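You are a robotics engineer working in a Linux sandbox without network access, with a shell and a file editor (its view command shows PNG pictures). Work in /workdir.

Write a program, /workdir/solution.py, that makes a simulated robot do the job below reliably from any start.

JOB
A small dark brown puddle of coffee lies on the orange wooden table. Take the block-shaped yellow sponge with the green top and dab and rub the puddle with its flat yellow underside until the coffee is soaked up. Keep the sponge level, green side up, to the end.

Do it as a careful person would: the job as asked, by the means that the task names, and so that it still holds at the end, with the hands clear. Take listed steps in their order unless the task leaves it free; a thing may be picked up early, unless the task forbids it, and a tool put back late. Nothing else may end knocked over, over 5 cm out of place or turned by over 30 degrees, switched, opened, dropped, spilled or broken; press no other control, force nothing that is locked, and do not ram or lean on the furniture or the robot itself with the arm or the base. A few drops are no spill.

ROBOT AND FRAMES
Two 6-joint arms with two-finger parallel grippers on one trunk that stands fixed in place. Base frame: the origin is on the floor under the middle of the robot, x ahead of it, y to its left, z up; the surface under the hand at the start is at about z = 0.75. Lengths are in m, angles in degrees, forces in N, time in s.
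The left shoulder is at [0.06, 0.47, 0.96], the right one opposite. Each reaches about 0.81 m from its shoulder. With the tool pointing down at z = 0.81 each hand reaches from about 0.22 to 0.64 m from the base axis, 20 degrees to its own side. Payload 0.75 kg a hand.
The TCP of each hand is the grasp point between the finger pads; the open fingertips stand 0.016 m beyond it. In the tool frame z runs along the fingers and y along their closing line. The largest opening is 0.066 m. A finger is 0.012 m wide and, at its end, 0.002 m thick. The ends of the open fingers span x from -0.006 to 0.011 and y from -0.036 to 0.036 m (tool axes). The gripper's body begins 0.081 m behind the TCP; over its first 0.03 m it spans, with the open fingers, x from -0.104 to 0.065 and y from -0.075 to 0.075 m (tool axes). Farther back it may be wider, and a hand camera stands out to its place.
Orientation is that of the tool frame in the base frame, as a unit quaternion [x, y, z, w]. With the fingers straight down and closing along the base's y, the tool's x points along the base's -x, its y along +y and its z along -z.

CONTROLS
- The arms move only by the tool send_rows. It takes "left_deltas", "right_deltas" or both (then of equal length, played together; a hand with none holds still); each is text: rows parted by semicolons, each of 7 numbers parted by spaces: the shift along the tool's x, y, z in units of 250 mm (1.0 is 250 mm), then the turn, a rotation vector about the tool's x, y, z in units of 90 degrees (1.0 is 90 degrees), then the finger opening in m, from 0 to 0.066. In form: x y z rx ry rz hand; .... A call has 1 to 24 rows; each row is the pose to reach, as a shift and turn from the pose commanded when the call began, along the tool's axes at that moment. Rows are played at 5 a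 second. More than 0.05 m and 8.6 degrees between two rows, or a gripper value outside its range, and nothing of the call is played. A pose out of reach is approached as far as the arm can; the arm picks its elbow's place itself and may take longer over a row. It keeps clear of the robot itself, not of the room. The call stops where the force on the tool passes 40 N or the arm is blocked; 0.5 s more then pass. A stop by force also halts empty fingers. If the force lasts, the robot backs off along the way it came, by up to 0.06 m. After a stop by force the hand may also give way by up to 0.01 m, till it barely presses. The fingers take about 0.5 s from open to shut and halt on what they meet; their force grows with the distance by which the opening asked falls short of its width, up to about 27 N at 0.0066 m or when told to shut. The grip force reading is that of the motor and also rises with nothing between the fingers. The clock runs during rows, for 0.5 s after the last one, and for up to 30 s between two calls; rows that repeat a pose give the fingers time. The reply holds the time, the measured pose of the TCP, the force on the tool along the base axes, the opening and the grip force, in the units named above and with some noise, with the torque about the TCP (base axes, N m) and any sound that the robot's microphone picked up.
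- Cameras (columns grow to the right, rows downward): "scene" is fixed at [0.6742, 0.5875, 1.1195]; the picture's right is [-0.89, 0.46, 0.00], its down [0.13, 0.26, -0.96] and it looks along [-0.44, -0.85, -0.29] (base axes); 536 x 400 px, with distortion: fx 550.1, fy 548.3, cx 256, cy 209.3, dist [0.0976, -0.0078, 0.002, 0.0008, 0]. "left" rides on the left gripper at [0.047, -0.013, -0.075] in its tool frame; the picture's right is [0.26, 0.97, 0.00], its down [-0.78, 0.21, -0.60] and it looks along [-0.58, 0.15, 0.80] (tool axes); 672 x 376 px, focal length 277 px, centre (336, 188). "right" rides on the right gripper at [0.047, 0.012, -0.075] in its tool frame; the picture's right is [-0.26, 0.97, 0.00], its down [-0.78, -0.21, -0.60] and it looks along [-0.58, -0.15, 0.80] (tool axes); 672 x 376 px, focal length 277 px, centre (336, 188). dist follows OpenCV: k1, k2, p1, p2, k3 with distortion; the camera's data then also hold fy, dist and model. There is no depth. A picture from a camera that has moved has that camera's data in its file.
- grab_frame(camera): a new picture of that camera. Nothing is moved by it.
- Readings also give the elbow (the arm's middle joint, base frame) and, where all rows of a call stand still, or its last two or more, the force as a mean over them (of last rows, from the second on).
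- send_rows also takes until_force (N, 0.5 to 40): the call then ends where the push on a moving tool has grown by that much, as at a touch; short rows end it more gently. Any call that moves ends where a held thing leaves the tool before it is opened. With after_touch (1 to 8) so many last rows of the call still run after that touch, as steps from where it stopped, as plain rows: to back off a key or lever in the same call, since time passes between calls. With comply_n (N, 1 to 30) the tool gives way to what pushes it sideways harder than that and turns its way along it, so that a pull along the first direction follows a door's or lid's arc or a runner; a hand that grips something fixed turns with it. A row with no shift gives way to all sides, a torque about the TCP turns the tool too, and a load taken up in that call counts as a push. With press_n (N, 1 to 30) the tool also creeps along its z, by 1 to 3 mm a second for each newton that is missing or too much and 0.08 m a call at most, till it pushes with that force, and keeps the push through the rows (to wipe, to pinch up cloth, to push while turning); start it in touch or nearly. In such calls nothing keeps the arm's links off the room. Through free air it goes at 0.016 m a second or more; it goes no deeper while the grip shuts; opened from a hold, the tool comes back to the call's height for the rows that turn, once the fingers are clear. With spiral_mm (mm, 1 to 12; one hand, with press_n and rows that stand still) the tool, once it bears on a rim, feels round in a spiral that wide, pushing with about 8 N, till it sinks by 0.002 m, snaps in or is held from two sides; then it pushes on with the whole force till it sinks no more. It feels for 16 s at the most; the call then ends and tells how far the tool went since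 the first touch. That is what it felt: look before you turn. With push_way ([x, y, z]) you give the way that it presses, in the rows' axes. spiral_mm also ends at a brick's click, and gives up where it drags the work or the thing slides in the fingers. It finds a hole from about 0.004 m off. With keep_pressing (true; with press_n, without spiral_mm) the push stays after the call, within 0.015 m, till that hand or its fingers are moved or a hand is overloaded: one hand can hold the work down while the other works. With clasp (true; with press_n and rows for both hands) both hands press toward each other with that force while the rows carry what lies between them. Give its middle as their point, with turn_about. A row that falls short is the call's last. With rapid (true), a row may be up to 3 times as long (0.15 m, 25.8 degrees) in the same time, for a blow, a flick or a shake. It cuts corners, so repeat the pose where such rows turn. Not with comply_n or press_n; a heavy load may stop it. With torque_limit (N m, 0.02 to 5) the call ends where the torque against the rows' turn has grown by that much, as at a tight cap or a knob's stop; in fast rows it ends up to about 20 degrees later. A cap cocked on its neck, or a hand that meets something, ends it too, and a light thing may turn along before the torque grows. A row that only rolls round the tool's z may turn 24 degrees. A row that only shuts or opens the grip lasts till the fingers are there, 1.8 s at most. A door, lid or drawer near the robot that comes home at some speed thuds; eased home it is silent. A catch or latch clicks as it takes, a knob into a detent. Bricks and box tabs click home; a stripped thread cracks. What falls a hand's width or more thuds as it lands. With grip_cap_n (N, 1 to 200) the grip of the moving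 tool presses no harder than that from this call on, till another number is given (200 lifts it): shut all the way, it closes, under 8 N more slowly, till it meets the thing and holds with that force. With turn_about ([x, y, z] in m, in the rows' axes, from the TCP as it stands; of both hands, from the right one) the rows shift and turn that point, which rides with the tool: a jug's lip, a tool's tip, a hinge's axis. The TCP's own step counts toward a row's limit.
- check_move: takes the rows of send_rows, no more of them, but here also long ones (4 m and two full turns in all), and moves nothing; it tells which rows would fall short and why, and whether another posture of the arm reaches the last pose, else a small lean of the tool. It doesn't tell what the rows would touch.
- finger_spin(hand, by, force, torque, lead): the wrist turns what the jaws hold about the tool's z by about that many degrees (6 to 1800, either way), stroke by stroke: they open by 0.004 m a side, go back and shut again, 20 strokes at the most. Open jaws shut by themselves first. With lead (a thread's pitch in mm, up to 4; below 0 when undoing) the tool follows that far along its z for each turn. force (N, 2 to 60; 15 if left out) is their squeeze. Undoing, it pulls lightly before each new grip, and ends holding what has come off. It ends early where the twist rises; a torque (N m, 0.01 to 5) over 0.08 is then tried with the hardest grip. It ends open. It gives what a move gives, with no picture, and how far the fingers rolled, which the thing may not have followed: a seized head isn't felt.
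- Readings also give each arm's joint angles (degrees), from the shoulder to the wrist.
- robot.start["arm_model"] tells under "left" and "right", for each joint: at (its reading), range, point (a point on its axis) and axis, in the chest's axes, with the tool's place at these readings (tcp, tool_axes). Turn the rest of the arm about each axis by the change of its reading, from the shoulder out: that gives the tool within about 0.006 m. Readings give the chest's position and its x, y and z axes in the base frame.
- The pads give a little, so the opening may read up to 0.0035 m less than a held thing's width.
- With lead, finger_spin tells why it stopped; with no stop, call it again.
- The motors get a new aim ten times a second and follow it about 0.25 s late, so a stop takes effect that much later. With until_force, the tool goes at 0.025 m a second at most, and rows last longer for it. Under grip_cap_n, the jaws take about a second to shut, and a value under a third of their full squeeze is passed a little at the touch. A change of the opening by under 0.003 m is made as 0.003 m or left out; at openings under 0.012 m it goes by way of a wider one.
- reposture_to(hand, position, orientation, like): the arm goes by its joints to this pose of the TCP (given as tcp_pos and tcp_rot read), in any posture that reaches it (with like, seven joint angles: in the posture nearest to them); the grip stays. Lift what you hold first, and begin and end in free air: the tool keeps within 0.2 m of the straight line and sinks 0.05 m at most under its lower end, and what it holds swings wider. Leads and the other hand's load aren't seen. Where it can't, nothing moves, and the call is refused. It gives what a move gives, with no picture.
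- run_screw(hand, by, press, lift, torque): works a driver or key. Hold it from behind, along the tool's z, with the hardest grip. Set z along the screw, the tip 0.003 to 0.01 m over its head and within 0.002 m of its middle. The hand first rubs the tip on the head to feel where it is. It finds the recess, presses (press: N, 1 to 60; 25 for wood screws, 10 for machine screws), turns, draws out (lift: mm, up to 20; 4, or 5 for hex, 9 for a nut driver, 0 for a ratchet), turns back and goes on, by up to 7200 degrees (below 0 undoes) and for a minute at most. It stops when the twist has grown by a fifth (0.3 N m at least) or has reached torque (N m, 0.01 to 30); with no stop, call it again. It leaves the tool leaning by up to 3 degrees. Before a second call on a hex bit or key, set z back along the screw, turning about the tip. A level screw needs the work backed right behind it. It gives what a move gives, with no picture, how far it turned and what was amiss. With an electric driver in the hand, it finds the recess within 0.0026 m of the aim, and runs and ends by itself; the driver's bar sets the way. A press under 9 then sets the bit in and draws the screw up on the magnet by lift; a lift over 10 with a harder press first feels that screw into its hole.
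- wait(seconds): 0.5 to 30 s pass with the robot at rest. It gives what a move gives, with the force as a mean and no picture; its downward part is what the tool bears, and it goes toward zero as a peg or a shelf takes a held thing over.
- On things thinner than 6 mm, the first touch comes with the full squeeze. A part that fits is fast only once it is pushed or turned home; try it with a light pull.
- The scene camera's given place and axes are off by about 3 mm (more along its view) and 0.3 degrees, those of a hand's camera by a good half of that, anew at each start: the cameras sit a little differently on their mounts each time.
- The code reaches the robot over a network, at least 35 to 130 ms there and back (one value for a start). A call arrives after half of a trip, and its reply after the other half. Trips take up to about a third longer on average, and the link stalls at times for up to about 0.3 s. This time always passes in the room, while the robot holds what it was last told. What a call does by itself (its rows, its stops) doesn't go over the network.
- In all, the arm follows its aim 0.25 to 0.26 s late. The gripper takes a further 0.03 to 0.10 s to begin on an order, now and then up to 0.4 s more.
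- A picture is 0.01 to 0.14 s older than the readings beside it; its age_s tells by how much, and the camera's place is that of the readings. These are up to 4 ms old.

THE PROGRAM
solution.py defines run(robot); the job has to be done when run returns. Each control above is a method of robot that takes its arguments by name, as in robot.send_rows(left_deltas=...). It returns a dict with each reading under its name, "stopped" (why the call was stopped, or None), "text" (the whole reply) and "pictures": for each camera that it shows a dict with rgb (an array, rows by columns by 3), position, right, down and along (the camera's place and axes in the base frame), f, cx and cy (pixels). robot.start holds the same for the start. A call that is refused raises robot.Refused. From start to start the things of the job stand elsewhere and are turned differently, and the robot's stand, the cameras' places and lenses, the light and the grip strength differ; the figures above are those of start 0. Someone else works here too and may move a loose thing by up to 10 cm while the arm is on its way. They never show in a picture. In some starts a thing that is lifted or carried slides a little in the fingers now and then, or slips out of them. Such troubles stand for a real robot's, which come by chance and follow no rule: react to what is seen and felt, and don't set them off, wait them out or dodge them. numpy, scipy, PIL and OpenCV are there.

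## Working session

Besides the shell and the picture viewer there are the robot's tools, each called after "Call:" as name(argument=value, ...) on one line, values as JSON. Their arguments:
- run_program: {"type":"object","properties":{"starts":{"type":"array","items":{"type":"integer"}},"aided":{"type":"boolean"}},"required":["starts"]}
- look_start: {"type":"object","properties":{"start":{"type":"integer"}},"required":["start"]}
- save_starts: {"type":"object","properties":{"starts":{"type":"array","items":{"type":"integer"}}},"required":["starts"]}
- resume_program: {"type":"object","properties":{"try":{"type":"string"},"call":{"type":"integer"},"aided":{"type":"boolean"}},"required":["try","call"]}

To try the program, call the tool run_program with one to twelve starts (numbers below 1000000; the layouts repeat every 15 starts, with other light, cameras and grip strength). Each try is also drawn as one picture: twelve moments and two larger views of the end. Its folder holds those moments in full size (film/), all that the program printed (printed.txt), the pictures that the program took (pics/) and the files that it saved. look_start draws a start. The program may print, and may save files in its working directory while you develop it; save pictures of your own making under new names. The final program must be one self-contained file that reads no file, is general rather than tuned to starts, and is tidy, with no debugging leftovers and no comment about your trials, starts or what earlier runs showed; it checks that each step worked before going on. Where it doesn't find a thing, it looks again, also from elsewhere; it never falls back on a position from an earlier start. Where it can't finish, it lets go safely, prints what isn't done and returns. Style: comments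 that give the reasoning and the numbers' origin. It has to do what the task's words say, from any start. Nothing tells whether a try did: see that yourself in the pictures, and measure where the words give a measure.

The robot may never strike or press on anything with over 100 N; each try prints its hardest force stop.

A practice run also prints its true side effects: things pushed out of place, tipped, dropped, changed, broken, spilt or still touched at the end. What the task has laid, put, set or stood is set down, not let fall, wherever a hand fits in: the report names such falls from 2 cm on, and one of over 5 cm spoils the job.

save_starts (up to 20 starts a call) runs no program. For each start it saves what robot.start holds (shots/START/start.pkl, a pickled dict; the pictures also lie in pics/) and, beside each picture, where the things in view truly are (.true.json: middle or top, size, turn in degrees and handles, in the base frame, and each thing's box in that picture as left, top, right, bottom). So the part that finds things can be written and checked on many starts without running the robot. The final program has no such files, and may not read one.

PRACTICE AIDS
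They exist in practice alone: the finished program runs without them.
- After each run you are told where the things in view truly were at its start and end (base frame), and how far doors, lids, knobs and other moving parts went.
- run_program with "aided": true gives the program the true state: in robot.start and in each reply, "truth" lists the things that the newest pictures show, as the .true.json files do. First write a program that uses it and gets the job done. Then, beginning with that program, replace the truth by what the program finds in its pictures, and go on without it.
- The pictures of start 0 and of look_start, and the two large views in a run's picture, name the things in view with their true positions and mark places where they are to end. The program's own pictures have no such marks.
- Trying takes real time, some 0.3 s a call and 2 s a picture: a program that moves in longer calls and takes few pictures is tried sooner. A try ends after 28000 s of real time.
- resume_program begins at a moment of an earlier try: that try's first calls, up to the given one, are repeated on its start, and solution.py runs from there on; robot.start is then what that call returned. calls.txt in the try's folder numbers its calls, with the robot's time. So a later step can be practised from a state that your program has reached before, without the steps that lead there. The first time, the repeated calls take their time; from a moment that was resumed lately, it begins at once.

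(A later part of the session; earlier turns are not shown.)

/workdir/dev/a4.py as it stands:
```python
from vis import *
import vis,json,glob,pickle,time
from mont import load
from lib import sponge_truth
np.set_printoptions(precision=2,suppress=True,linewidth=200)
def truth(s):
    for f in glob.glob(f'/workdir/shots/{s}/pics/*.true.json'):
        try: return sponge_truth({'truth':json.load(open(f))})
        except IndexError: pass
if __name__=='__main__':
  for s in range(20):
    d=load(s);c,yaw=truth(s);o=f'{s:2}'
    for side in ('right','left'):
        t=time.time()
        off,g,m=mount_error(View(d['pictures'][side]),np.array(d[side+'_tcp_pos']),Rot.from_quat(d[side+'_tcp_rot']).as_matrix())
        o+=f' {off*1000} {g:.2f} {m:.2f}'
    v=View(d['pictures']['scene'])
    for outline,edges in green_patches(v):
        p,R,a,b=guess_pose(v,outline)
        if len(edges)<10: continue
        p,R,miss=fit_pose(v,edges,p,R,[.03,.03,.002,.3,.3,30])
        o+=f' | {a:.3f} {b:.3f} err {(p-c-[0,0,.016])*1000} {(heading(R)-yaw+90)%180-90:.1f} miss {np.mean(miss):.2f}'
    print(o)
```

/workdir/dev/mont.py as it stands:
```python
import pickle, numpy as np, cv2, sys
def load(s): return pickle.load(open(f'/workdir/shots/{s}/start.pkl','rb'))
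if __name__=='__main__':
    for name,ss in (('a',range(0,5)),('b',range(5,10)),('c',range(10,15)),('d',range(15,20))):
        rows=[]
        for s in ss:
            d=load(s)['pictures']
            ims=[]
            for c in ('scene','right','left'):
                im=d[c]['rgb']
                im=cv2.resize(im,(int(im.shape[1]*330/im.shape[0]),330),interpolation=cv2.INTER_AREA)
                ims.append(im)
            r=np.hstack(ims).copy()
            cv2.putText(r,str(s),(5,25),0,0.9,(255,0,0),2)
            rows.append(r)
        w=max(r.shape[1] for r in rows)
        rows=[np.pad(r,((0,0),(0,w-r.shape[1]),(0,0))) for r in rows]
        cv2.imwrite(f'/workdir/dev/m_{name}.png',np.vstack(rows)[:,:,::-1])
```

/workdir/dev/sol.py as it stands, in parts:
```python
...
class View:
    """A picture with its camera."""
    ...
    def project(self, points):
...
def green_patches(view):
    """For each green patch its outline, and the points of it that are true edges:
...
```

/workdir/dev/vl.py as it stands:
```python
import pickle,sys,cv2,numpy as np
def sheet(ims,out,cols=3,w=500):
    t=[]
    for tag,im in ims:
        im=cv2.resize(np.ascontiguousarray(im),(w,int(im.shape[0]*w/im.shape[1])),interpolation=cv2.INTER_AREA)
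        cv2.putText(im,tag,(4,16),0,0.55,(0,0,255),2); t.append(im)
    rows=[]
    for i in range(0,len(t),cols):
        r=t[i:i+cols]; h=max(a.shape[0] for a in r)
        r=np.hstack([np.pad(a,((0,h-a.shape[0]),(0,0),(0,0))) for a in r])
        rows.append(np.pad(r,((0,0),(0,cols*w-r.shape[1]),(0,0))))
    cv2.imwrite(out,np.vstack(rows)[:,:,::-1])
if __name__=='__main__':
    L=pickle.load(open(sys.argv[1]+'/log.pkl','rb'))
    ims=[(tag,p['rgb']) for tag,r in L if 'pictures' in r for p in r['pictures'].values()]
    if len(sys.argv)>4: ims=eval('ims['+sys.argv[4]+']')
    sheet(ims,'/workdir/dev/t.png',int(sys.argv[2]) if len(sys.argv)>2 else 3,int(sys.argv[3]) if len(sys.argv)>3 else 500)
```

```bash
    fitting = np.abs(off) < max(1.0, perimeter / 600)
    trace('   fit', len(edges), 'miss', np.abs(off).mean().round(2), 'fitting', fitting.mean().round(2), 'perim', round(perimeter), quiet=True)  #DEV
    return sponge, 2.2 * (fitting.sum() - 2 * (~fitting).sum()) / perimeter  # edges lie 2.2 px apart


def locate_sponge(view, expected=None, least=0.4):
    """The sponge lying green side up, with at least that share of its outline seen; else None."""
    best = None
    for outline, edges in green_patches(view):
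        flat = view.on_plane(outline, TABLE_Z + HEIGHT)[:, :2]
        middle, _, angle = cv2.minAreaRect(flat.astype(np.float32))
        # A patch that is partly hidden doesn't tell which way is lengthwise.
        guesses = [lying(middle, angle), lying(middle, angle + 90)]
        for guess in ([expected] if expected else []) + guesses:
            sponge, share = fit_sponge(view, edges, guess)
            # Height and level as far as the arm's readings can be trusted (6 degrees at 0.3 m).
            level = abs(sponge.pos[2] - TABLE_Z - HEIGHT) < 0.035 and sponge.rot[2, 2] > np.cos(np.radians(12))
            trace('   cand', sponge.pos, round(sponge.heading, 1), 'share', round(share, 2), level, quiet=True)  #DEV
            if level and share > least:
                best, least = sponge, share
                if guess is expected:
                    break
    if best and expected and abs(wrap(best.heading - expected.heading)) > 90:
        best = Pose(best.pos, best.rot @ turn("z", 180))
    trace('  located', best and (best.pos, round(best.heading, 1)), 'share', round(least, 2))  #DEV
    return best


# ---------------------------------------------------------------- mapping the table

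# A map of the table's top, over all that the arms can work on.
CELL = 0.002
MAP_X, MAP_Y = np.arange(0.15, 0.75, CELL), np.arange(-0.55, 0.55, CELL)
CELLS = np.stack(np.meshgrid(MAP_X, MAP_Y, indexing="ij"), -1)

Surface = namedtuple("Surface", "wet bare")


def cell_of(xy):
    index = np.rint((np.asarray(xy) - CELLS[0, 0]) / CELL).astype(int)
    return tuple(np.clip(index, 0, np.array(CELLS.shape[:2]) - 1).T)


def distance_from(mask):
    return ndimage.distance_transform_edt(~mask) * CELL if mask.any() else np.ones(mask.shape)


def read_surface(view):
    """Where a picture shows coffee, and where bare wood. Colours count relative to the
    wood's, since exposure and colour cast differ from camera to camera."""
    pixels = view.project(np.dstack([CELLS, np.full(CELLS.shape[:2], TABLE_Z)])).astype(np.float32)
    r, g, b = cv2.split(cv2.GaussianBlur(cv2.remap(view.rgb, pixels, None, cv2.INTER_LINEAR), (0, 0), 0.6) + 1)
    orange = (r > 90) & (g > 0.55 * r) & (g < 0.9 * r) & (b < 0.7 * g)
    if not orange.any():
        return Surface(orange, orange)
    red, green = r / np.median(r[orange]), g / np.median(g[orange])
    # Coffee keeps about 0.55 of the wood's red and 0.33 of its green. Shadows and dried
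    # stains dim both alike, and the fingers are darker still.
    coffee = (red > 0.33) & (green < 0.8 * red) & (green < 0.62) & (b < 1.1 * g)
    # The lamp's white reflection is coffee too, where it lies within 25 mm of it all round.
    between = distance_from(distance_from(coffee) > 0.025) > 0.025
    wet = coffee | (between & (red > 0.55) & (b > 0.62 * r))
    return Surface(wet, ~wet & (red > 0.4) & (np.abs(green / red - 1) < 0.2) & (b < 0.75 * g))


def puddle_in(surface):
    """The broadest wet patch, if over 25 mm wide (red handles and wires are narrower),
    with any splashes within 15 mm of it; else None."""
    inside = distance_from(~ndimage.binary_closing(surface.wet, iterations=2))
    if inside.max() < 0.0125:
        return None
    groups = ndimage.label(distance_from(surface.wet) < 0.0075)[0]
    return surface.wet & (groups == groups.flat[inside.argmax()])


def best_shift(puddle, surface):
    """The shift in cells that lays a hand camera's puddle on what the scene camera shows of
    it. The scene camera may see only a part, but is right to a few mm, not to 3 cm."""
    reach = round(0.04 / CELL)
    agrees = np.pad(surface.wet.astype(float) - surface.bare, reach)
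    rows, columns = np.nonzero(puddle)
    shifts = [(i, j) for i in range(-reach, reach + 1) for j in range(-reach, reach + 1)]
    return max(shifts, key=lambda s: agrees[rows + reach + s[0], columns + reach + s[1]].sum() - np.hypot(*s))


# ---------------------------------------------------------------- one arm

class Chain:
    """An arm's kinematics, from the robot's own model of it."""

    JOINTS = [0, 1, 3, 4, 5, 6]  # of the seven readings, the third is no joint

    def __init__(self, start, side):
        model, chest = start["arm_model"][side], np.array(start["chest position"])
        self.at = np.radians(model["at"])[self.JOINTS]
        self.points = np.array(model["point"])[self.JOINTS] + chest
        self.axes = np.array(model["axis"])[self.JOINTS]
        self.tool = Pose(model["tcp"] + chest, Rotation.from_matrix(np.transpose(model["tool_axes"])).as_matrix())

    def forward(self, angles):
        """The tool's pose and the Jacobian."""
        link, axes, points = Pose(np.zeros(3), np.eye(3)), [], []
        for axis, point, angle in zip(self.axes, self.points, angles - self.at):
            axes.append(link.rot @ axis)
            points.append(link.place(point))
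            rot = Rotation.from_rotvec(axis * angle).as_matrix()
            link = link @ Pose(point - rot @ point, rot)
        tool = link @ self.tool
        return tool, np.c_[np.cross(axes, tool.pos - points), axes].T

    def after(self, angles, change):
        """The joint angles after the tool's pose has changed by so much."""
        goal = self.forward(angles)[0] + change
        for _ in range(40):
            tool, jacobian = self.forward(angles)
            step = np.linalg.solve(jacobian.T @ jacobian + 1e-6 * np.eye(6), jacobian.T @ (goal - tool))
            angles = angles + step / max(1, np.abs(step).max() / 0.3)
            if np.abs(step).max() < 1e-5:
                break
        return angles


class Arm:
    """Moves one arm to poses in the frame of its readings, and takes its pictures."""

    # Friction leaves each joint short of its aim by this much, whichever way it
    # moves (the measured lag, from the shoulder to the wrist).
    STICK = np.radians([0.13, 1.25, 0.5, 0.15, 0.25, 0.2])

    def __init__(self, robot, side):
        self.robot, self.side, self.reply = robot, side, robot.start
        self.chain = Chain(robot.start, side)
        self.shoulder = self.chain.points[1]
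        self.aim, self.opening = self.pose, OPEN  # as last commanded
        self.sag = np.zeros(6)                    # what the aim needs on top, learnt on the way
        self.mount, self.mount_share = np.zeros(3), 0
        self.parked = False

    @property
    def pose(self):
        return Pose(self.reply[f"{self.side}_tcp_pos"],
                    Rotation.from_quat(self.reply[f"{self.side}_tcp_rot"]).as_matrix())

    @property
    def feels_grip(self):
        return self.opening < OPEN and self.reply[f"{self.side}_grasp_force"] > GRIP_FELT

    def bearing(self, xy):
        return np.degrees(np.arctan2(xy[..., 1] - self.shoulder[1], xy[..., 0] - self.shoulder[0]))

    def reach(self, xy, heading, tilt):
        """Shoulder to wrist with the fingers on a sponge at xy."""
        lean, rise = WRIST_TO_TIPS * direction(90 - tilt)
        level = np.linalg.norm(xy[..., :2] - lean * direction(heading) - self.shoulder[:2], axis=-1)
        return np.hypot(level, TABLE_Z + HEIGHT + rise - self.shoulder[2])

    def play(self, poses):
        """Sends poses as rows. Returns why the robot stopped, or None."""
        self.parked = False
        for first in range(0, len(poses), 24):
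            part = poses[first:first + 24]
            steps = [self.aim.inverse() @ pose for pose in part]
            rows = [(*step.pos / 0.25, *rotvec(step.rot) / (np.pi / 2), self.opening) for step in steps]
            text = "; ".join(" ".join(f"{value:.5f}" for value in row) for row in rows)
            self.reply = self.robot.send_rows(**{f"{self.side}_deltas": text})
            trace_reply(self)  #DEV
            if self.reply["stopped"]:
                self.aim = self.pose
                return self.reply["stopped"]
            self.aim = part[-1]
        return None

    def way_to(self, goal, step):
        """Rows from the aim to goal. The wrist rolls the way that keeps it within its range."""
        swing = (wrap(goal.heading - self.bearing(goal.pos)) - wrap(self.aim.heading - self.bearing(self.aim.pos))
                 + self.bearing(goal.pos) - self.bearing(self.aim.pos))
        rest = Pose(goal.pos, turn("z", -swing) @ goal.rot) - self.aim
        degrees = abs(swing) + np.degrees(np.linalg.norm(rest[3:]))
        count = int(max(np.linalg.norm(rest[:3]) / step, degrees / 7.5)) + 1  # a row may turn 8.6
        poses = [self.aim + rest * k / count for k in range(1, count + 1)]
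        return [Pose(pose.pos, turn("z", swing * k / count) @ pose.rot) for k, pose in enumerate(poses, 1)]

    def go(self, *goals, step=0.03, learn=True):
        """Moves through goals, step per row, and returns what is left to the last one.
        learn is for free air only: against a touch it would press ever harder."""
        angles = np.radians(self.reply[f"{self.side}_joint angles"])[Chain.JOINTS]
        aim, pose, rows = self.aim, self.pose, []
        for goal in goals:
            # Aim beyond the goal by what friction will hold back of each joint that moves.
            reached = self.chain.after(angles, goal - pose)
            lead = self.chain.forward(reached)[1] @ (self.STICK * np.clip((reached - angles) / np.radians(0.15), -1, 1))
            rows += self.way_to(goal + (self.sag + lead), step)
            self.aim, pose, angles = rows[-1], goal, reached
        self.aim = aim
        stopped = self.play(rows + rows[-1:])
        if stopped:
            raise Setback(stopped)
        miss = goals[-1] - self.pose
        trace('    miss', miss[:3] * 1000, np.degrees(miss[3:]))  #DEV
        if np.linalg.norm(miss[:3]) > 0.03:
            raise Setback(f"the {self.side} arm fell short of its goal")
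        if learn:
            self.sag += 0.8 * miss
        return miss

    def set_opening(self, opening):
        # Foam that gives way between the fingers can stop a call as if it had left them.
        self.opening = opening
        for _ in range(3):
            if not self.play([self.aim] * 5):
                return

    def view(self, calibrate=False):
        view = View(self.robot.grab_frame(camera=self.side)["pictures"][self.side])
        if calibrate:
            error, share = mount_error(view, self.pose)
            trace('  mount', error * 1000, share)  #DEV
            if share >= self.mount_share:
                self.mount, self.mount_share = error, share
        view.pos += self.pose.rot @ self.mount
        return view

    def view_from_above(self, xy):
        """A picture that shows xy midway between the fingertips, where 0.1 m round it are in
        plain view: the camera looks past the TCP 25 degrees ahead of the tool's axis."""
        heading, tilt = self.bearing(xy), 10
        back, up = 0.2 * direction(90 - 25 - tilt)
        self.go(Pose([*(xy - back * direction(heading)), TABLE_Z + up], pointing(heading, tilt)), learn=False)
        return self.view()

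    def park(self):
        """High up on its own side, out of the other arm's way, looking at the table's middle."""
        if not self.parked:
            inward = -np.sign(self.shoulder[1])
            xy = self.shoulder[:2] + 0.3 * direction(40 * inward)
            self.go(Pose([*xy, TABLE_Z + 0.25], pointing(55 * inward, 10)), step=0.04, learn=False)
            self.parked = True


# ---------------------------------------------------------------- handling the sponge

Grip = namedtuple("Grip", "heading tilt reach")


class Hand(Arm):
    """Takes, carries and lets go of the sponge."""

    def __init__(self, robot, side):
        super().__init__(robot, side)
        self.sponge = None  # where it last lay flat between this hand's fingers
        self.hold = None    # the tool's pose in the sponge's frame while it is squeezed
        self.tilt = 0

    def choose_grip(self, sponge, tilts, later_reach):
        """The way to take the sponge that strains the arm least, here and where it has to go:
        later_reach(tilt). Other things equal, an upright tool and an untwisted wrist."""
        options = []
        for heading in (sponge.heading, sponge.heading + 180):
            twist = abs(wrap(heading - self.bearing(sponge.pos)))
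            for tilt in tilts if twist < 130 else ():
                here, later = self.reach(sponge.pos, heading, tilt), later_reach(tilt)
                strain = max(here - EASY_REACH, 0) + max(later - EASY_REACH, 0)
                options.append((strain + 0.0003 * tilt + 0.00005 * twist, Grip(heading, tilt, here)))
        return min(options)[1]

    def see_sponge(self, expected, least, calibrate=False):
        sponge = locate_sponge(self.view(calibrate), expected, least)
        if sponge is None:
            raise Setback("the sponge is not lying flat before the fingers")
        trace_tips(self, sponge)  #DEV
        return sponge

    def tips_on(self, sponge):
        """The point midway between the fingertips, in the sponge's frame."""
        return (sponge.inverse() @ self.pose).place([0.004, 0, 0.016])

    def survey(self, sponge):
        """Hovers where the whole sponge is in view, follows it if it has been moved, and returns its pose."""
        for _ in range(3):
            self.go(tool_at(sponge.shifted(x=-0.02 - 0.001 * self.tilt), self.tilt, 0.045))
            expected, sponge = sponge, self.see_sponge(sponge, 0.4, calibrate=True)
            if self.reach(sponge.pos, sponge.heading, self.tilt) > self.reach(expected.pos, expected.heading, self.tilt) + 0.025:
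                break
            change = sponge - expected
            if np.linalg.norm(change[:2]) < 0.025 and abs(np.degrees(change[5])) < 12:
                return sponge
        raise Setback("the sponge has been moved")

    def straddle(self, sponge):
        """Brings a finger down each side of the sponge. With 1 mm to spare a side, going straight
        down would catch an edge and tip it. So one finger goes down first, well clear, and
        pushes the sponge a little; that puts the other just past the far edge."""
        # The wrist leans to the first finger's side: toward the shoulder, for reach.
        lead = np.sign(sponge.rot[:, 1] @ (self.shoulder - sponge.pos)) or 1
        clear = WIDTH / 2 + 0.006

        def at(y, z, roll=ROLL):
            return tool_at(sponge, self.tilt, z, lead, y, roll)

        for z in (0.020, 0.010, 0.004):  # short steps, in which the sag is learnt
            self.go(at(clear, z))
        expected, sponge = sponge, self.see_sponge(sponge, 0.25)
        if np.linalg.norm((sponge - expected)[:2]) > 0.010 or abs(np.degrees((sponge - expected)[5])) > 6:
            raise Setback("the sponge has been moved")
        self.go(at(clear, -0.003))
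        for _ in range(3):
            if abs(self.go(at(clear, -SHALLOW))[2]) < 0.002:
                break
        # Push 3 mm, and 2 mm more with each third of the roll, so that the first finger stays in touch.
        self.go(at(WIDTH / 2 - 0.003, -SHALLOW), step=0.003)
        for third in (1, 2, 3):
            self.go(at(WIDTH / 2 - 0.003 - 0.002 * third, -SHALLOW, ROLL * (1 - third / 3)), learn=False)
        self.sponge = sponge.shifted(y=-lead * 0.010)

        # A finger caught on the edge would dent the outline or tilt the sponge.
        for depths in ((0.016, DEPTH), (DEPTH,), (DEPTH,), ()):
            seen = self.see_sponge(self.sponge, 0.25)
            x, y, z = self.tips_on(seen)
            if abs(y) > 0.004 or abs(x) > 0.02 or seen.rot[:, 2] @ sponge.rot[:, 2] < np.cos(np.radians(5)):
                raise Setback("the sponge is not squarely between the fingers")
            self.sponge = seen
            if abs(z + DEPTH) < 0.0035:
                return
            for depth in depths:
                self.go(tool_at(seen.shifted(x=x, y=y), self.tilt, -depth), step=0.004)
        raise Setback("the fingers did not get down beside the sponge")

    def take(self, sponge, grip):
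        self.tilt = grip.tilt
        self.straddle(self.survey(lying(sponge.pos, grip.heading)))
        self.set_opening(SQUEEZED)
        if not self.feels_grip:
            raise Setback("the fingers closed on nothing")
        self.hold = self.sponge.inverse() @ self.pose
        self.carry([self.held.pos], self.held.heading, CARRY, step=0.01)

    @property
    def held(self):
        return self.pose @ self.hold.inverse()

    def flat_at(self, xy, heading, height):
        """The sponge's pose in this arm's readings when it is level over xy. What the readings
        are off by lies mostly in the shoulder and elbow, so it turns along with the arm."""
        swing = self.bearing(xy) - self.bearing(self.sponge.pos)
        rot = turn("z", swing) @ self.sponge.rot @ turn("z", heading - self.sponge.heading - swing)
        return Pose([*xy[:2], self.sponge.pos[2] + height], rot)

    def carry(self, places, heading, height, step=0.02):
        """Moves the held sponge through places, its underside at height over the table.
        Without a heading it points away from the shoulder."""
        goals = [self.flat_at(xy, self.bearing(xy) if heading is None else heading, height) @ self.hold for xy in places]
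        self.go(*goals, step=step, learn=height > 0)
        if not self.feels_grip:
            raise Setback("the sponge slipped out of the fingers")

    def lower(self, xy, heading, press):
        """Down on the table at xy. The stop on the way learns the sag for a move downward."""
        self.carry([xy], heading, 0.006, step=0.01)
        self.carry([xy], heading, -press, step=0.004)

    def let_go(self):
        """From any state to open fingers, clear of the sponge."""
        if self.hold:
            if self.feels_grip:
                self.lower(self.held.pos, self.held.heading, 0.001)
            self.sponge, self.hold = self.flat_at(self.held.pos, self.held.heading, 0), None
        if self.opening < OPEN:
            self.set_opening(OPEN)
        if self.sponge:
            self.withdraw()
            self.sponge = None
        if self.pose.pos[2] < TABLE_Z + 0.1:
            self.go(Pose([*self.pose.pos[:2], TABLE_Z + 0.11], self.pose.rot), step=0.015, learn=False)

    def withdraw(self):
        """Gets the open fingers off the sponge. Lifting them would snag its green rim and tip it,
        so they slide off its end, where a snag only drags it along."""
        for last_look in (False, False, True):
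            seen = locate_sponge(self.view(), self.sponge, 0.25)
            self.sponge = seen or self.sponge
            trace_tips(self, self.sponge)  #DEV
            x, y, z = self.tips_on(self.sponge)
            if z > 0.002 or abs(y) > 0.015 or abs(x) > SLIDE - 0.008:
                return
            if last_look or not seen:
                break
            for back in np.linspace(x, -SLIDE, 4)[1:]:
                self.go(tool_at(self.sponge.shifted(x=back), self.tilt, max(z, -0.016)), step=0.006)

        # It comes along or can't be made out: undo the way in, one finger after the other.
        sponge = self.sponge.shifted(x=x, y=y)
        lead = np.sign(sponge.rot[:, 1] @ (self.shoulder - sponge.pos)) or 1
        for depth in (0.016, 0.011, SHALLOW):
            if z < -depth:
                self.go(tool_at(sponge, self.tilt, -depth), step=0.004)
        for k in (1, 2, 3, 4):
            self.go(tool_at(sponge, self.tilt, max(z, -SHALLOW), lead, 0.031 - 0.002 * k, 3 * k))
        self.go(tool_at(sponge, self.tilt, max(z, -SHALLOW), lead, 0.033, 12), step=0.004)


# ---------------------------------------------------------------- the job

class Job:
    def __init__(self, robot):
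        self.robot = robot
        self.hands = [Hand(robot, side) for side in ("left", "right")]
        self.wiper = self.helper = None
        self.puddle = None    # the map's cells that have been seen wet
        self.shift = (0, 0)   # from the wiper's picture of them to the map
        self.around = None    # bare wood round the puddle
        self.free = None      # cells that the sponge may pass over
        self.home = None      # where the sponge was found
        self.rounds = 0
        self.dry = False

    def scene(self):
        return View(self.robot.grab_frame(camera="scene")["pictures"]["scene"])

    def look_around(self):
        """Sets of pictures from ever more places: with the hands parked, then over each part of the table."""
        for hand in self.hands:
            hand.park()
        yield [self.scene()] + [hand.view() for hand in self.hands]
        for hand in self.hands:
            for x, y in ((0.35, 0.06), (0.52, 0.08), (0.55, 0.25), (0.38, 0.25)):
                view = hand.view_from_above(np.array([x, y * np.sign(hand.shoulder[1])]))
                hand.park()
                yield [view]

    def find_puddle(self):
        for views in self.look_around():
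            puddles = [p for p in (puddle_in(read_surface(view)) for view in views) if p is not None]
            if not puddles:
                continue
            middle = CELLS[max(puddles, key=np.sum)].mean(0)
            self.wiper, self.helper = sorted(self.hands, key=lambda hand: np.linalg.norm(hand.shoulder[:2] - middle))
            close, scene = read_surface(self.wiper.view_from_above(middle)), read_surface(self.scene())
            self.wiper.park()
            puddle = puddle_in(close)
            if puddle is not None:
                self.viewpoint, self.shift = middle, best_shift(puddle, scene)
                puddle = np.roll(puddle, self.shift, (0, 1))
                self.puddle = puddle | (scene.wet & (distance_from(puddle) < 0.015))
                self.around = np.roll(close.bare | close.wet, self.shift, (0, 1))
                trace('PUDDLE', CELLS[self.puddle].mean(0), self.puddle.sum(), 'shift', self.shift, self.wiper.side)  #DEV
                return
        raise Impasse("no puddle of coffee was found")

    def find_sponge(self):
        """The sponge's pose. Also maps the free table: a cell is free if any camera sees wood there."""
        self.free = self.around | self.puddle
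        for views in self.look_around():
            for view in views:
                self.free |= read_surface(view).bare
            for view in views:
                sponge = locate_sponge(view)
                if sponge:
                    # The size in the picture tells the distance less well than the table's height does.
                    sponge = lying(view.on_plane(view.project(sponge.pos), TABLE_Z + HEIGHT)[0], sponge.heading)
                    under = np.abs(sponge.inverse().place(np.dstack([CELLS, 0 * CELLS[..., 0]]))[..., :2])
                    self.free |= (under < [LENGTH / 2 + 0.02, WIDTH / 2 + 0.02]).all(-1)
                    self.free = ndimage.binary_closing(self.free, iterations=3)
                    trace_map(self)  #DEV
                    return sponge
        raise Impasse("the sponge was not found lying green side up")

    def choose_spot(self, reach, near):
        """A dry, free spot for the sponge: within easy reach (given for all cells), with room round
        it, and as close to near as that allows."""
        room = distance_from(~self.free | self.puddle)
        cost = (3 * np.maximum(reach - EASY_REACH, 0) + 0.2 * np.linalg.norm(CELLS - near[:2], axis=-1)
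                - np.minimum(room, 0.1))
        # The sponge's corners lie 0.057 from its middle. The gripper's body spans 0.13 from its
        # axis, and has to stay clear of the trunk.
        cost[(room < 0.07) | (reach > FULL_REACH) | (CELLS[..., 0] < 0.32)] = np.inf
        if np.isinf(cost.min()):
            raise Setback("there is no free spot for the sponge")
        trace('SPOT', CELLS.reshape(-1, 2)[cost.argmin()], 'room', room.flat[cost.argmin()], 'reach', reach.flat[cost.argmin()])  #DEV
        return CELLS.reshape(-1, 2)[cost.argmin()]

    def lanes(self):
        """Arcs about the wiper's shoulder that cover the puddle, the middle one first. Along such an
        arc only the waist turns, so the sponge keeps its height. Each is a list of places."""
        shoulder, cells = self.wiper.shoulder[:2], CELLS[self.puddle]
        radii, bearings = np.linalg.norm(cells - shoulder, axis=1), self.wiper.bearing(cells)
        # The flat of the underside reaches 0.04 from its middle; 0.015 of that is kept as a margin.
        inner, outer = sorted((radii.min() + 0.025, radii.max() - 0.025))
        lanes = np.linspace(inner, outer, int((outer - inner) / 0.04) + 2)
        # The sponge's middle runs from rim to rim, which leaves half its width as a margin.
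        arc = direction(np.linspace(bearings.min(), bearings.max(), 9))
        room = distance_from(~self.free)
        result = []
        for radius in sorted(lanes, key=lambda r: abs(r - lanes.mean())):
            # Two discs of 0.042, 0.016 before and behind its middle, cover the sponge.
            fits = np.all([room[cell_of(shoulder + (radius + d) * arc)] > 0.042 for d in (-0.016, 0.016)], 0)
            if fits.any():
                result.append(shoulder + radius * arc[fits])
        if not result:
            raise Setback("there is no room to wipe")
        trace('LANES', lanes, [len(r) for r in result], bearings.min(), bearings.max())  #DEV
        return result

    def hand_over(self, sponge):
        """The helper sets the sponge between the arms, lengthwise to the wiper. False if it can't reach it."""
        wiper, helper = self.wiper, self.helper
        spot = self.choose_spot(np.maximum(helper.reach(CELLS, 0, 0), wiper.reach(CELLS, wiper.bearing(CELLS), 20)), sponge.pos)

        def reach_there(heading, tilt):
            return max(helper.reach(xy, heading, tilt) for xy in (spot, spot - SLIDE * direction(heading)))

        headings = (wiper.bearing(spot), wiper.bearing(spot) + 180)
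        grip = helper.choose_grip(sponge, FETCH_TILTS, lambda tilt: min(reach_there(h, tilt) for h in headings))
        trace('FETCH', grip)  #DEV
        if grip.reach > FULL_REACH:
            return False
        heading = min(headings, key=lambda h: max(reach_there(h, grip.tilt), EASY_REACH) + 0.0002 * abs(wrap(h - grip.heading)))
        helper.take(sponge, grip)
        trace_held(helper)  #DEV
        helper.carry([spot], heading, CARRY)
        trace_held(helper)  #DEV
        helper.let_go()
        return True

    def wipe(self, lanes):
        """Dabs take up the bulk, so that rubbing doesn't push it about; rubbing takes the film.
        Each further round presses 2 mm deeper, in case the sponge had hardly touched."""
        hand, press = self.wiper, PRESS + 0.002 * self.rounds
        first = lanes[0]
        dabs = [first[len(first) // 2], first[len(first) // 8], first[-1 - len(first) // 8]]
        hand.carry(dabs[:1], None, CARRY)
        for strokes in [[xy] for xy in dabs] + [[*lane, *lane[-2::-1], *lane[1:]] for lane in lanes]:
            trace_held(hand)  #DEV
            hand.carry(strokes[:1], None, HOP)
            hand.lower(strokes[0], None, press)
            hand.carry(strokes, None, -press, step=0.007)
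            hand.carry(strokes[-1:], None, HOP, step=0.01)
        hand.carry(strokes[-1:], None, CARRY)
        self.rounds += 1

    def is_dry(self):
        """Whether the puddle's place is seen, as bare wood. What is still wet joins the puddle."""
        close, scene = read_surface(self.wiper.view_from_above(self.viewpoint)), read_surface(self.scene())
        wet, bare = (np.roll(a, self.shift, (0, 1)) | b for a, b in zip(close, scene))
        wet &= distance_from(self.puddle) < 0.04
        seen = bare[self.puddle].mean()
        self.puddle |= wet
        trace('DRY? wet cells', wet.sum(), 'seen', seen)  #DEV
        return wet.sum() * CELL ** 2 < 10e-6 and seen > 0.95  # less than a drop

    def attempt(self):
        sponge = self.find_sponge()
        self.home = self.home or sponge
        wiper, lanes = self.wiper, self.lanes()
        places = np.concatenate(lanes)
        grip = wiper.choose_grip(sponge, WIPE_TILTS, lambda tilt: wiper.reach(places, wiper.bearing(places), tilt).max())
        trace('ATTEMPT', sponge.pos, round(sponge.heading), grip)  #DEV
        if grip.reach > FAIR_REACH and self.hand_over(sponge):
            return
        if grip.reach > FULL_REACH:
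            raise Impasse("the sponge is out of reach")
        spot = self.choose_spot(wiper.reach(CELLS, wiper.bearing(CELLS), grip.tilt), self.home.pos)
        wiper.take(sponge, grip)
        self.wipe(lanes)
        wiper.carry([spot], None, CARRY)
        trace_held(wiper)  #DEV
        wiper.let_go()
        self.dry = self.is_dry()

    def let_go(self):
        for hand in self.hands:
            for _ in range(3):
                try:
                    hand.let_go()
                    break
                except (Setback, self.robot.Refused) as why:
                    print(f"Letting go with the {hand.side} hand: {why}")

    def do(self):
        for _ in range(ATTEMPTS):
            try:
                if self.puddle is None:
                    self.find_puddle()
                if not self.dry and self.rounds < ROUNDS:
                    self.attempt()
                if self.dry:
                    self.find_sponge()  # parks the hands, and sees that it lies level
                    return
                if self.rounds == ROUNDS:
                    raise Impasse("some coffee is still on the table")
            except (Setback, self.robot.Refused) as why:
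                print(f"Looking again: {why}")
                self.let_go()
        raise Impasse("too many steps went amiss")


def run(robot):
    job = Job(robot)
    try:
        job.do()
        print("The coffee is soaked up; the sponge lies level and the hands are clear.")
    except Impasse as why:
        job.let_go()
        print(f"Not done: {why}. The coffee is {'' if job.dry else 'not '}soaked up.")
    finally:  #DEV
        trace_save()  #DEV
E
cat > devtools.py <<'E'


import pickle
np.set_printoptions(precision=3, suppress=True, linewidth=220)
OUT = []; MAPS = []
def trace(*a, quiet=False):
    OUT.append(' '.join(str(x) for x in a))
_print = print
def print(*a):
    _print(*a); trace('PRINT', *a)
def trace_reply(h):
    r = h.reply; s = h.side
    trace(f"{s[0].upper()} t={r['clock']} p={np.array(r[s+'_tcp_pos'])} F={r[s+'_ft_force']} w={r[s+'_width']} g={r[s+'_grasp_force']} q={np.round(r[s+'_joint angles']).astype(int).tolist()} {r['stopped'] or ''} {[l for l in r['text'].splitlines() if 'sound' in l or 'hear' in l] or ''}")
def trace_tips(h, sp):
    rel = sp.inverse() @ h.pose
    trace('  TIPS', *[np.round(rel.place([0.004, k * 0.033, 0.016]) * 1000, 1) for k in (1, -1)], 'rel', np.round(np.degrees(rotvec(rel.rot @ pointing(0, h.tilt).T)), 1), 'n', sp.rot[:, 2])
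def trace_held(h):
    v = h.view(); m = green_mask(v)
    trace('  HELD', m.sum(), np.round(np.argwhere(m).mean(0), 1) if m.any() else None)
def trace_map(job):
    cv2.imwrite(f'map{len(MAPS)}.png', (job.free * 150 + job.puddle * 100).astype(np.uint8)[::-1, ::-1]); MAPS.append(0)
def trace_save():
    open('out.txt', 'w').write('\n'.join(OUT) + '\n')
E
cat > build.sh <<'E'
cd /workdir/dev
if [ "$1" = final ]; then grep -v '#DEV' main.py > ../solution.py; else cat main.py devtools.py > ../solution.py; fi
cat main.py devtools.py > sol.py
python -c "import ast;ast.parse(open('../solution.py').read())"
E
sh build.sh; cat > t1.py <<'E'
import sol,time
from sol import *
from mont import load
from a4 import truth
class R: pass
for s in range(40):
    d=load(s);c,yaw=truth(s);o=f'{s:2}'
    t=time.time()
    for cam in ('scene','right','left'):
        v=View(d['pictures'][cam]); sol.OUT.clear()
        sp=locate_sponge(v)
        if sp:
            xy=v.on_plane(v.project(sp.pos),TABLE_Z+HEIGHT)[0]
            o+=f' | {cam[0]} {np.round((xy-c)[:2]*1000)} {(sp.heading-yaw+90)%180-90:5.1f} {sol.OUT[-1].split()[-1]}'
        else: o+=f' | {cam[0]} - '+str([l.split()[-2:] for l in sol.OUT if 'cand' in l and float(l.split()[-2])>0.15])
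    sc=read_surface(View(d['pictures']['scene'])); p=puddle_in(read_surface(View(d['pictures']['left'])))
    if p is not None:
        sh=best_shift(p,sc); p=np.roll(p,sh,(0,1)); p|=sc.wet&(distance_from(p)<0.015)
        o+=f' || {CELLS[p].mean(0)} {p.sum()} {sh}'
    sol._print(o,round(time.time()-t,1))
E
python t1.py
```

```text
 0 | s [5. 5.]   0.1 0.8 | r [  5. -12.]  -0.7 1.01 | l - [] || [0.47 0.1 ] 1302 (0, 3) 0.2
 1 | s [-6.  2.]   0.4 0.89 | r [-13.  -1.]   1.3 0.81 | l [ 4. -1.]  -1.0 0.75 || [0.42 0.1 ] 1509 (-7, 2) 0.2
 2 | s [-3.  1.]   0.4 0.91 | r [  6. -15.]  -0.1 0.51 | l - [['0.16', 'True']] || [0.41 0.05] 1407 (0, 4) 0.2
 3 | s [-5.  3.]  -0.3 0.95 | r [13. -6.]   1.5 0.69 | l [-13.   8.]  -0.4 0.64 || [0.42 0.1 ] 1435 (4, -1) 0.2
 4 | s [-0. -5.]   0.3 0.88 | r [5. 5.]  -1.6 0.7 | l - [['0.22', 'True']] || [0.42 0.09] 1378 (3, 4) 0.2
 5 | s [-11.   3.]  -0.2 0.59 | r - [] | l - [] || [0.46 0.06] 1596 (-11, -1) 0.1
 6 | s [-1.  1.]  -0.1 0.87 | r - [['0.51', 'False'], ['0.38', 'True']] | l - [] || [0.47 0.05] 1561 (-7, -5) 0.2
 7 | s [-5. -2.]   0.1 0.59 | r - [] | l - [['0.18', 'True']] || [0.46 0.05] 1541 (-1, -2) 0.2
 8 | s [-0. -5.]   0.4 0.47 | r - [['0.37', 'False'], ['0.28', 'True']] | l - [] || [0.47 0.09] 1340 (7, -2) 0.2
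 9 | s [-9. -4.]   0.2 0.86 | r - [] | l - [] || [0.41 0.05] 1412 (6, 2) 0.2
10 | s [-4. -1.]   0.4 0.65 | r - [['0.2', 'True'], ['0.21', 'True']] | l - [['0.3', 'True'], ['0.33', 'True']] 0.2
11 | s [ 0. -3.]  -0.5 0.88 | r [ 9. -6.]   0.3 0.9 | l [-13.  11.]   3.0 0.41 || [0.47 0.01] 2325 (12, -7) 0.2
12 | s [-1. -2.]   0.3 0.75 | r - [['0.26', 'True'], ['0.28', 'True']] | l - [] || [0.47 0.04] 1570 (-4, -6) 0.1
13 | s [-2.  1.]  -0.0 0.96 | r [-5.  7.]  -2.3 0.72 | l [-0. 12.]  -3.4 0.46 || [0.42 0.1 ] 1471 (-5, -2) 0.2
14 | s [ 4. -4.]  -0.4 1.03 | r [-10.   9.]  -1.9 0.86 | l - [['0.17', 'True']] || [0.42 0.09] 1490 (11, 1) 0.2
15 | s [ 4. -1.]   0.6 0.44 | r [  8. -16.]  -0.8 0.99 | l - [] || [0.47 0.1 ] 1435 (-1, 3) 0.2
16 | s [ 2. -2.]   0.1 0.6 | r [-9. -2.]   0.7 0.76 | l [ 7. -4.]  -0.7 0.53 || [0.42 0.1 ] 1534 (-5, 0) 0.2
17 | s [ 4. -3.]   0.2 0.9 | r - [] | l - [['0.16', 'True']] || [0.42 0.05] 1513 (8, 5) 0.2
18 | s [-6.  3.]   0.4 0.63 | r [19.  1.]   1.0 1.04 | l [-7.  4.]   2.5 0.41 || [0.41 0.1 ] 1411 (0, -2) 0.2
19 | s [4. 1.]   0.2 0.87 | r [ 7. 10.]  -1.5 0.63 | l - [] || [0.42 0.1 ] 1459 (5, 6) 0.2
20 | s - [['0.26', 'False'], ['0.33', 'False']] | r - [] | l - [['0.36', 'False']] || [0.46 0.05] 1543 (-11, -7) 0.2
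21 | s [2. 3.]   0.4 0.82 | r [17.  1.]   0.5 0.8 | l - [] || [0.47 0.05] 1504 (-6, -6) 0.2
22 | s - [['0.86', 'False'], ['0.78', 'False']] | r - [['0.38', 'True'], ['0.21', 'False']] | l - [] || [0.46 0.05] 1375 (1, -3) 0.2
23 | s [-4. -3.]  -0.1 0.94 | r - [['0.41', 'False'], ['0.29', 'True']] | l - [] || [0.46 0.09] 1491 (5, 0) 0.2
24 | s [-7. 13.]   0.1 0.74 | r - [] | l - [] || [0.41 0.06] 1510 (9, 8) 0.1
25 | s [ 5. -2.]   0.1 0.79 | r [-5. -0.]  -0.0 0.74 | l - [] || [0.47 0.05] 1310 (-4, 0) 0.2
26 | s [0. 6.]  -0.0 0.45 | r [ 7. -2.]   0.8 0.88 | l - [] || [0.42 0.06] 1445 (8, 3) 0.2
27 | s [4. 6.]  -0.1 0.72 | r - [] | l - [] || [0.47 0.05] 1437 (-5, -2) 0.1
28 | s - [] | r [-5.  7.]  -2.0 0.79 | l [7. 2.]  -2.9 0.91 0.1
29 | s [ 1. -2.]  -0.4 0.97 | r [-1. 12.]  -3.0 0.63 | l [-16.  -6.]  -1.1 0.56 || [0.42 0.1 ] 1483 (8, 1) 0.2
30 | s - [['0.37', 'True'], ['0.25', 'False']] | r [  1. -10.]  -0.2 0.59 | l - [] || [0.47 0.1 ] 1465 (-4, 4) 0.2
31 | s [1. 1.]   0.3 0.91 | r [-10.  -3.]   1.2 0.81 | l [7. 3.]  -0.3 0.75 || [0.42 0.1 ] 1456 (-5, 0) 0.2
32 | s - [['0.34', 'True'], ['0.3', 'True']] | r [  4. -19.]  -0.5 0.43 | l - [] || [0.42 0.04] 1466 (4, 2) 0.2
33 | s [-2. -0.]  -0.5 0.93 | r [18.  0.]   1.1 1.04 | l - [['0.38', 'True'], ['0.36', 'True']] || [0.42 0.1 ] 1438 (4, -3) 0.2
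34 | s [-13.   0.]   0.1 0.9 | r [ 6. 10.]  -1.8 0.84 | l [ -4. -14.]   0.6 0.54 || [0.41 0.1 ] 1608 (-4, 7) 0.2
35 | s [ 4. -2.]   0.1 0.54 | r - [] | l - [['0.35', 'False']] || [0.47 0.05] 1536 (-6, -9) 0.2
36 | s [ 3. -0.]  -0.2 0.89 | r [16. -4.]   0.1 0.65 | l - [] || [0.47 0.05] 1561 (-5, -7) 0.2
37 | s [-3.  1.]  -0.2 0.75 | r - [['0.33', 'True'], ['0.22', 'False']] | l - [] || [0.47 0.05] 1443 (0, -1) 0.2
38 | s [-1. -3.]   1.8 0.45 | r - [['0.44', 'False'], ['0.32', 'True']] | l - [] || [0.47 0.1 ] 1497 (6, 0) 0.1
39 | s - [['0.32', 'False'], ['0.31', 'True']] | r - [] | l - [['0.38', 'True'], ['0.38', 'True']] || [0.42 0.05] 1435 (16, 7) 0.2
```

```bash
cd /workdir/dev; cat > t2.py <<'E'
import sol
from sol import *
from mont import load
from a4 import truth
from vl import sheet
ims=[]
for s in (20,22,28,30,32,39,8,15,26):
    d=load(s);c,yaw=truth(s); v=View(d['pictures']['scene'])
    u=v.project(c); K=6
    x0,y0=int(u[0]-65),int(u[1]-45)
    M=np.array([[K,0,-x0*K+K/2-.5],[0,K,-y0*K+K/2-.5]],float)
    im=cv2.warpAffine(v.rgb.astype(np.uint8),M,(130*K,90*K),flags=cv2.INTER_NEAREST)
    for o,e in green_patches(v):
        for p in o: cv2.circle(im,tuple((M@[*p,1]).astype(int).tolist()),1,(0,0,255),-1)
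        for p in e: cv2.circle(im,tuple((M@[*p,1]).astype(int).tolist()),2,(255,0,0),-1)
    ims.append((str(s),im))
for s in (11,10,28):
    v=View(load(s)['pictures']['left']); sf=read_surface(v); p=puddle_in(sf)
    im=np.dstack([sf.wet*255,sf.bare*120,(p if p is not None else sf.wet*0)*255]).astype(np.uint8)[::-1,::-1]
    ims.append((str(s),im))
sheet(ims,'t.png',3,600)
E
python t2.py
```

```text
(no output)
```

View /workdir/dev/t.png

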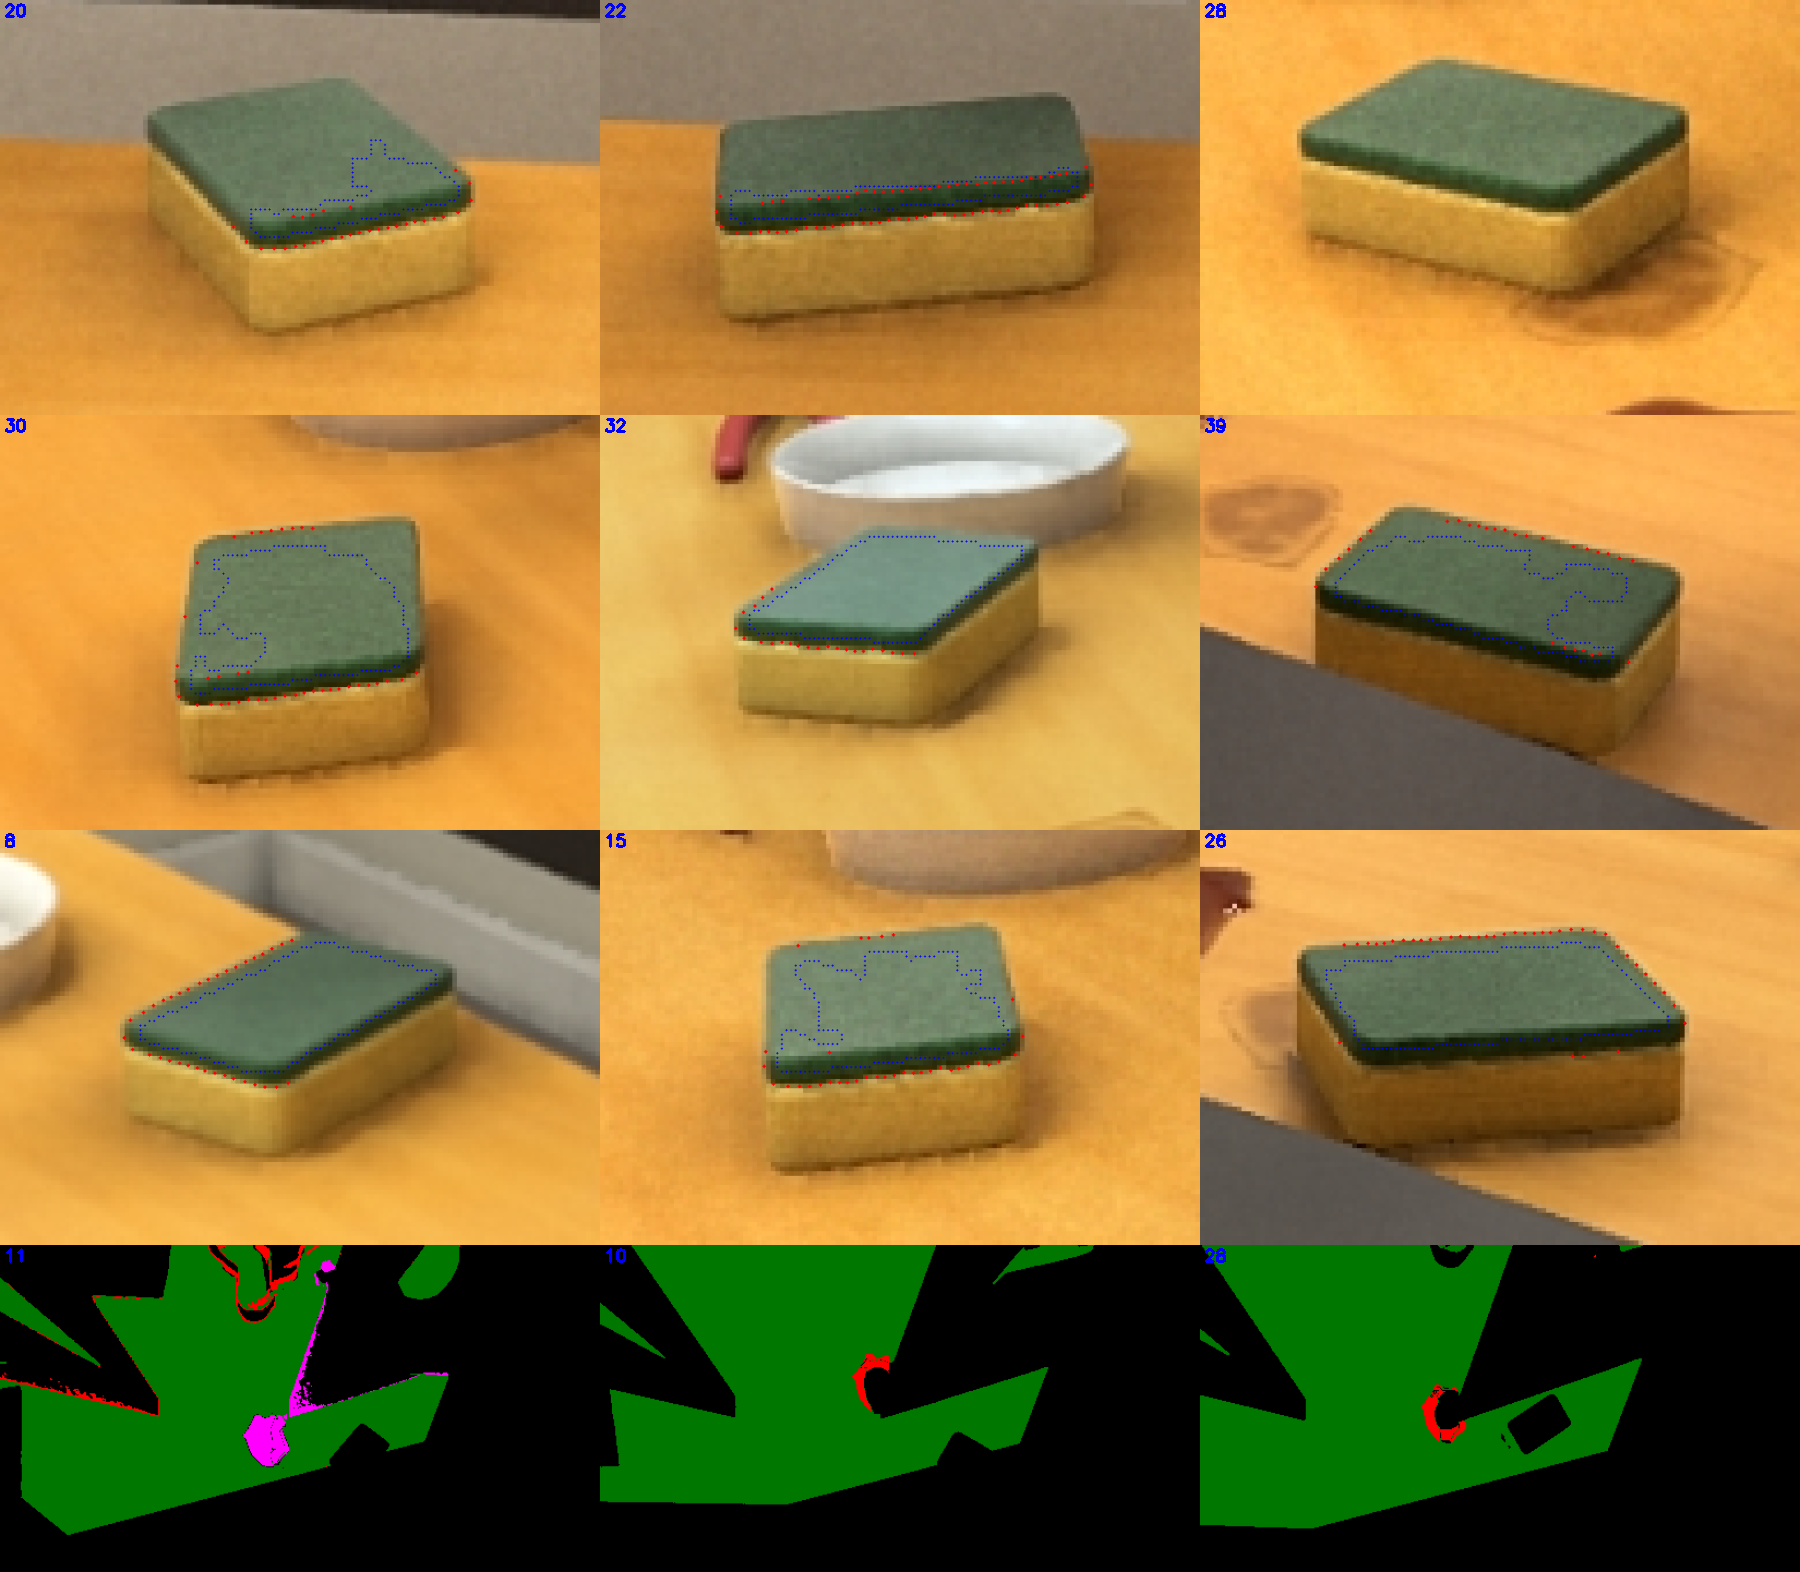

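```bash
cd /workdir/dev; cat > t3.py <<'E'
import sol
from sol import *
from mont import load
from vl import sheet
P=sol._print
# finger silhouettes: pixels dark in nearly all starts
for side in ('left','right'):
    ims=np.array([load(s)['pictures'][side]['rgb'] for s in range(40)],np.float32)
    dark=(ims[...,0]<90).mean(0)
    m=ndimage.binary_erosion(dark>0.97,iterations=2)
    cv2.imwrite(f'f_{side}.png',(dark*255).astype(np.uint8))
    out=[]
    for s in range(40):
        r,g,b=cv2.split(cv2.GaussianBlur(ims[s],(0,0),0.8)+1)
        orange = (r > 90) & (g > 0.55 * r) & (g < 0.9 * r) & (b < 0.7 * g)
        red, green = r / np.median(r[orange]), g / np.median(g[orange])
        top=m&(red>np.percentile(red[m],99))
        out.append((s,red[top].mean(),(green/red)[top].mean(),(green/red)[top].min()))
    o=np.array(out); P(side); P(o[np.argsort(-o[:,1])][:8]); P(o[np.argsort(o[:,2])][:4])
    P([ (load(s)['pictures'][side]['f'],load(s)['pictures'][side]['cx'],load(s)['pictures'][side]['cy']) for s in range(5)])
sheet([('l',cv2.imread('f_left.png')),('r',cv2.imread('f_right.png')),('11',load(11)['pictures']['left']['rgb']),('26',load(26)['pictures']['right']['rgb'])],'t.png',2,672)
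E
python t3.py
```

```text
left
[[12.     0.998  1.005  0.96 ]
 [ 6.     0.608  1.057  0.889]
 [30.     0.532  1.049  0.862]
 [ 2.     0.446  1.004  0.907]
 [ 0.     0.38   1.049  0.844]
 [24.     0.356  0.877  0.772]
 [11.     0.355  0.819  0.782]
 [23.     0.323  0.859  0.822]]
[[11.     0.355  0.819  0.782]
 [23.     0.323  0.859  0.822]
 [24.     0.356  0.877  0.772]
 [36.     0.295  0.908  0.866]]
[(277.2, 336.0, 188.0), (277.2, 336.0, 188.0), (277.2, 336.0, 188.0), (277.2, 336.0, 188.0), (277.2, 336.0, 188.0)]
right
[[24.     0.734  1.278  1.26 ]
 [18.     0.558  1.043  0.898]
 [37.     0.398  0.996  0.846]
 [34.     0.375  1.003  0.677]
 [ 7.     0.334  0.966  0.869]
 [ 8.     0.319  1.046  0.953]
 [ 2.     0.314  1.013  0.953]
 [36.     0.309  1.049  0.944]]
[[25.     0.306  0.921  0.86 ]
 [11.     0.285  0.941  0.885]
 [35.     0.272  0.966  0.872]
 [ 7.     0.334  0.966  0.869]]
[(277.2, 336.0, 188.0), (277.2, 336.0, 188.0), (277.2, 336.0, 188.0), (277.2, 336.0, 188.0), (277.2, 336.0, 188.0)]
```

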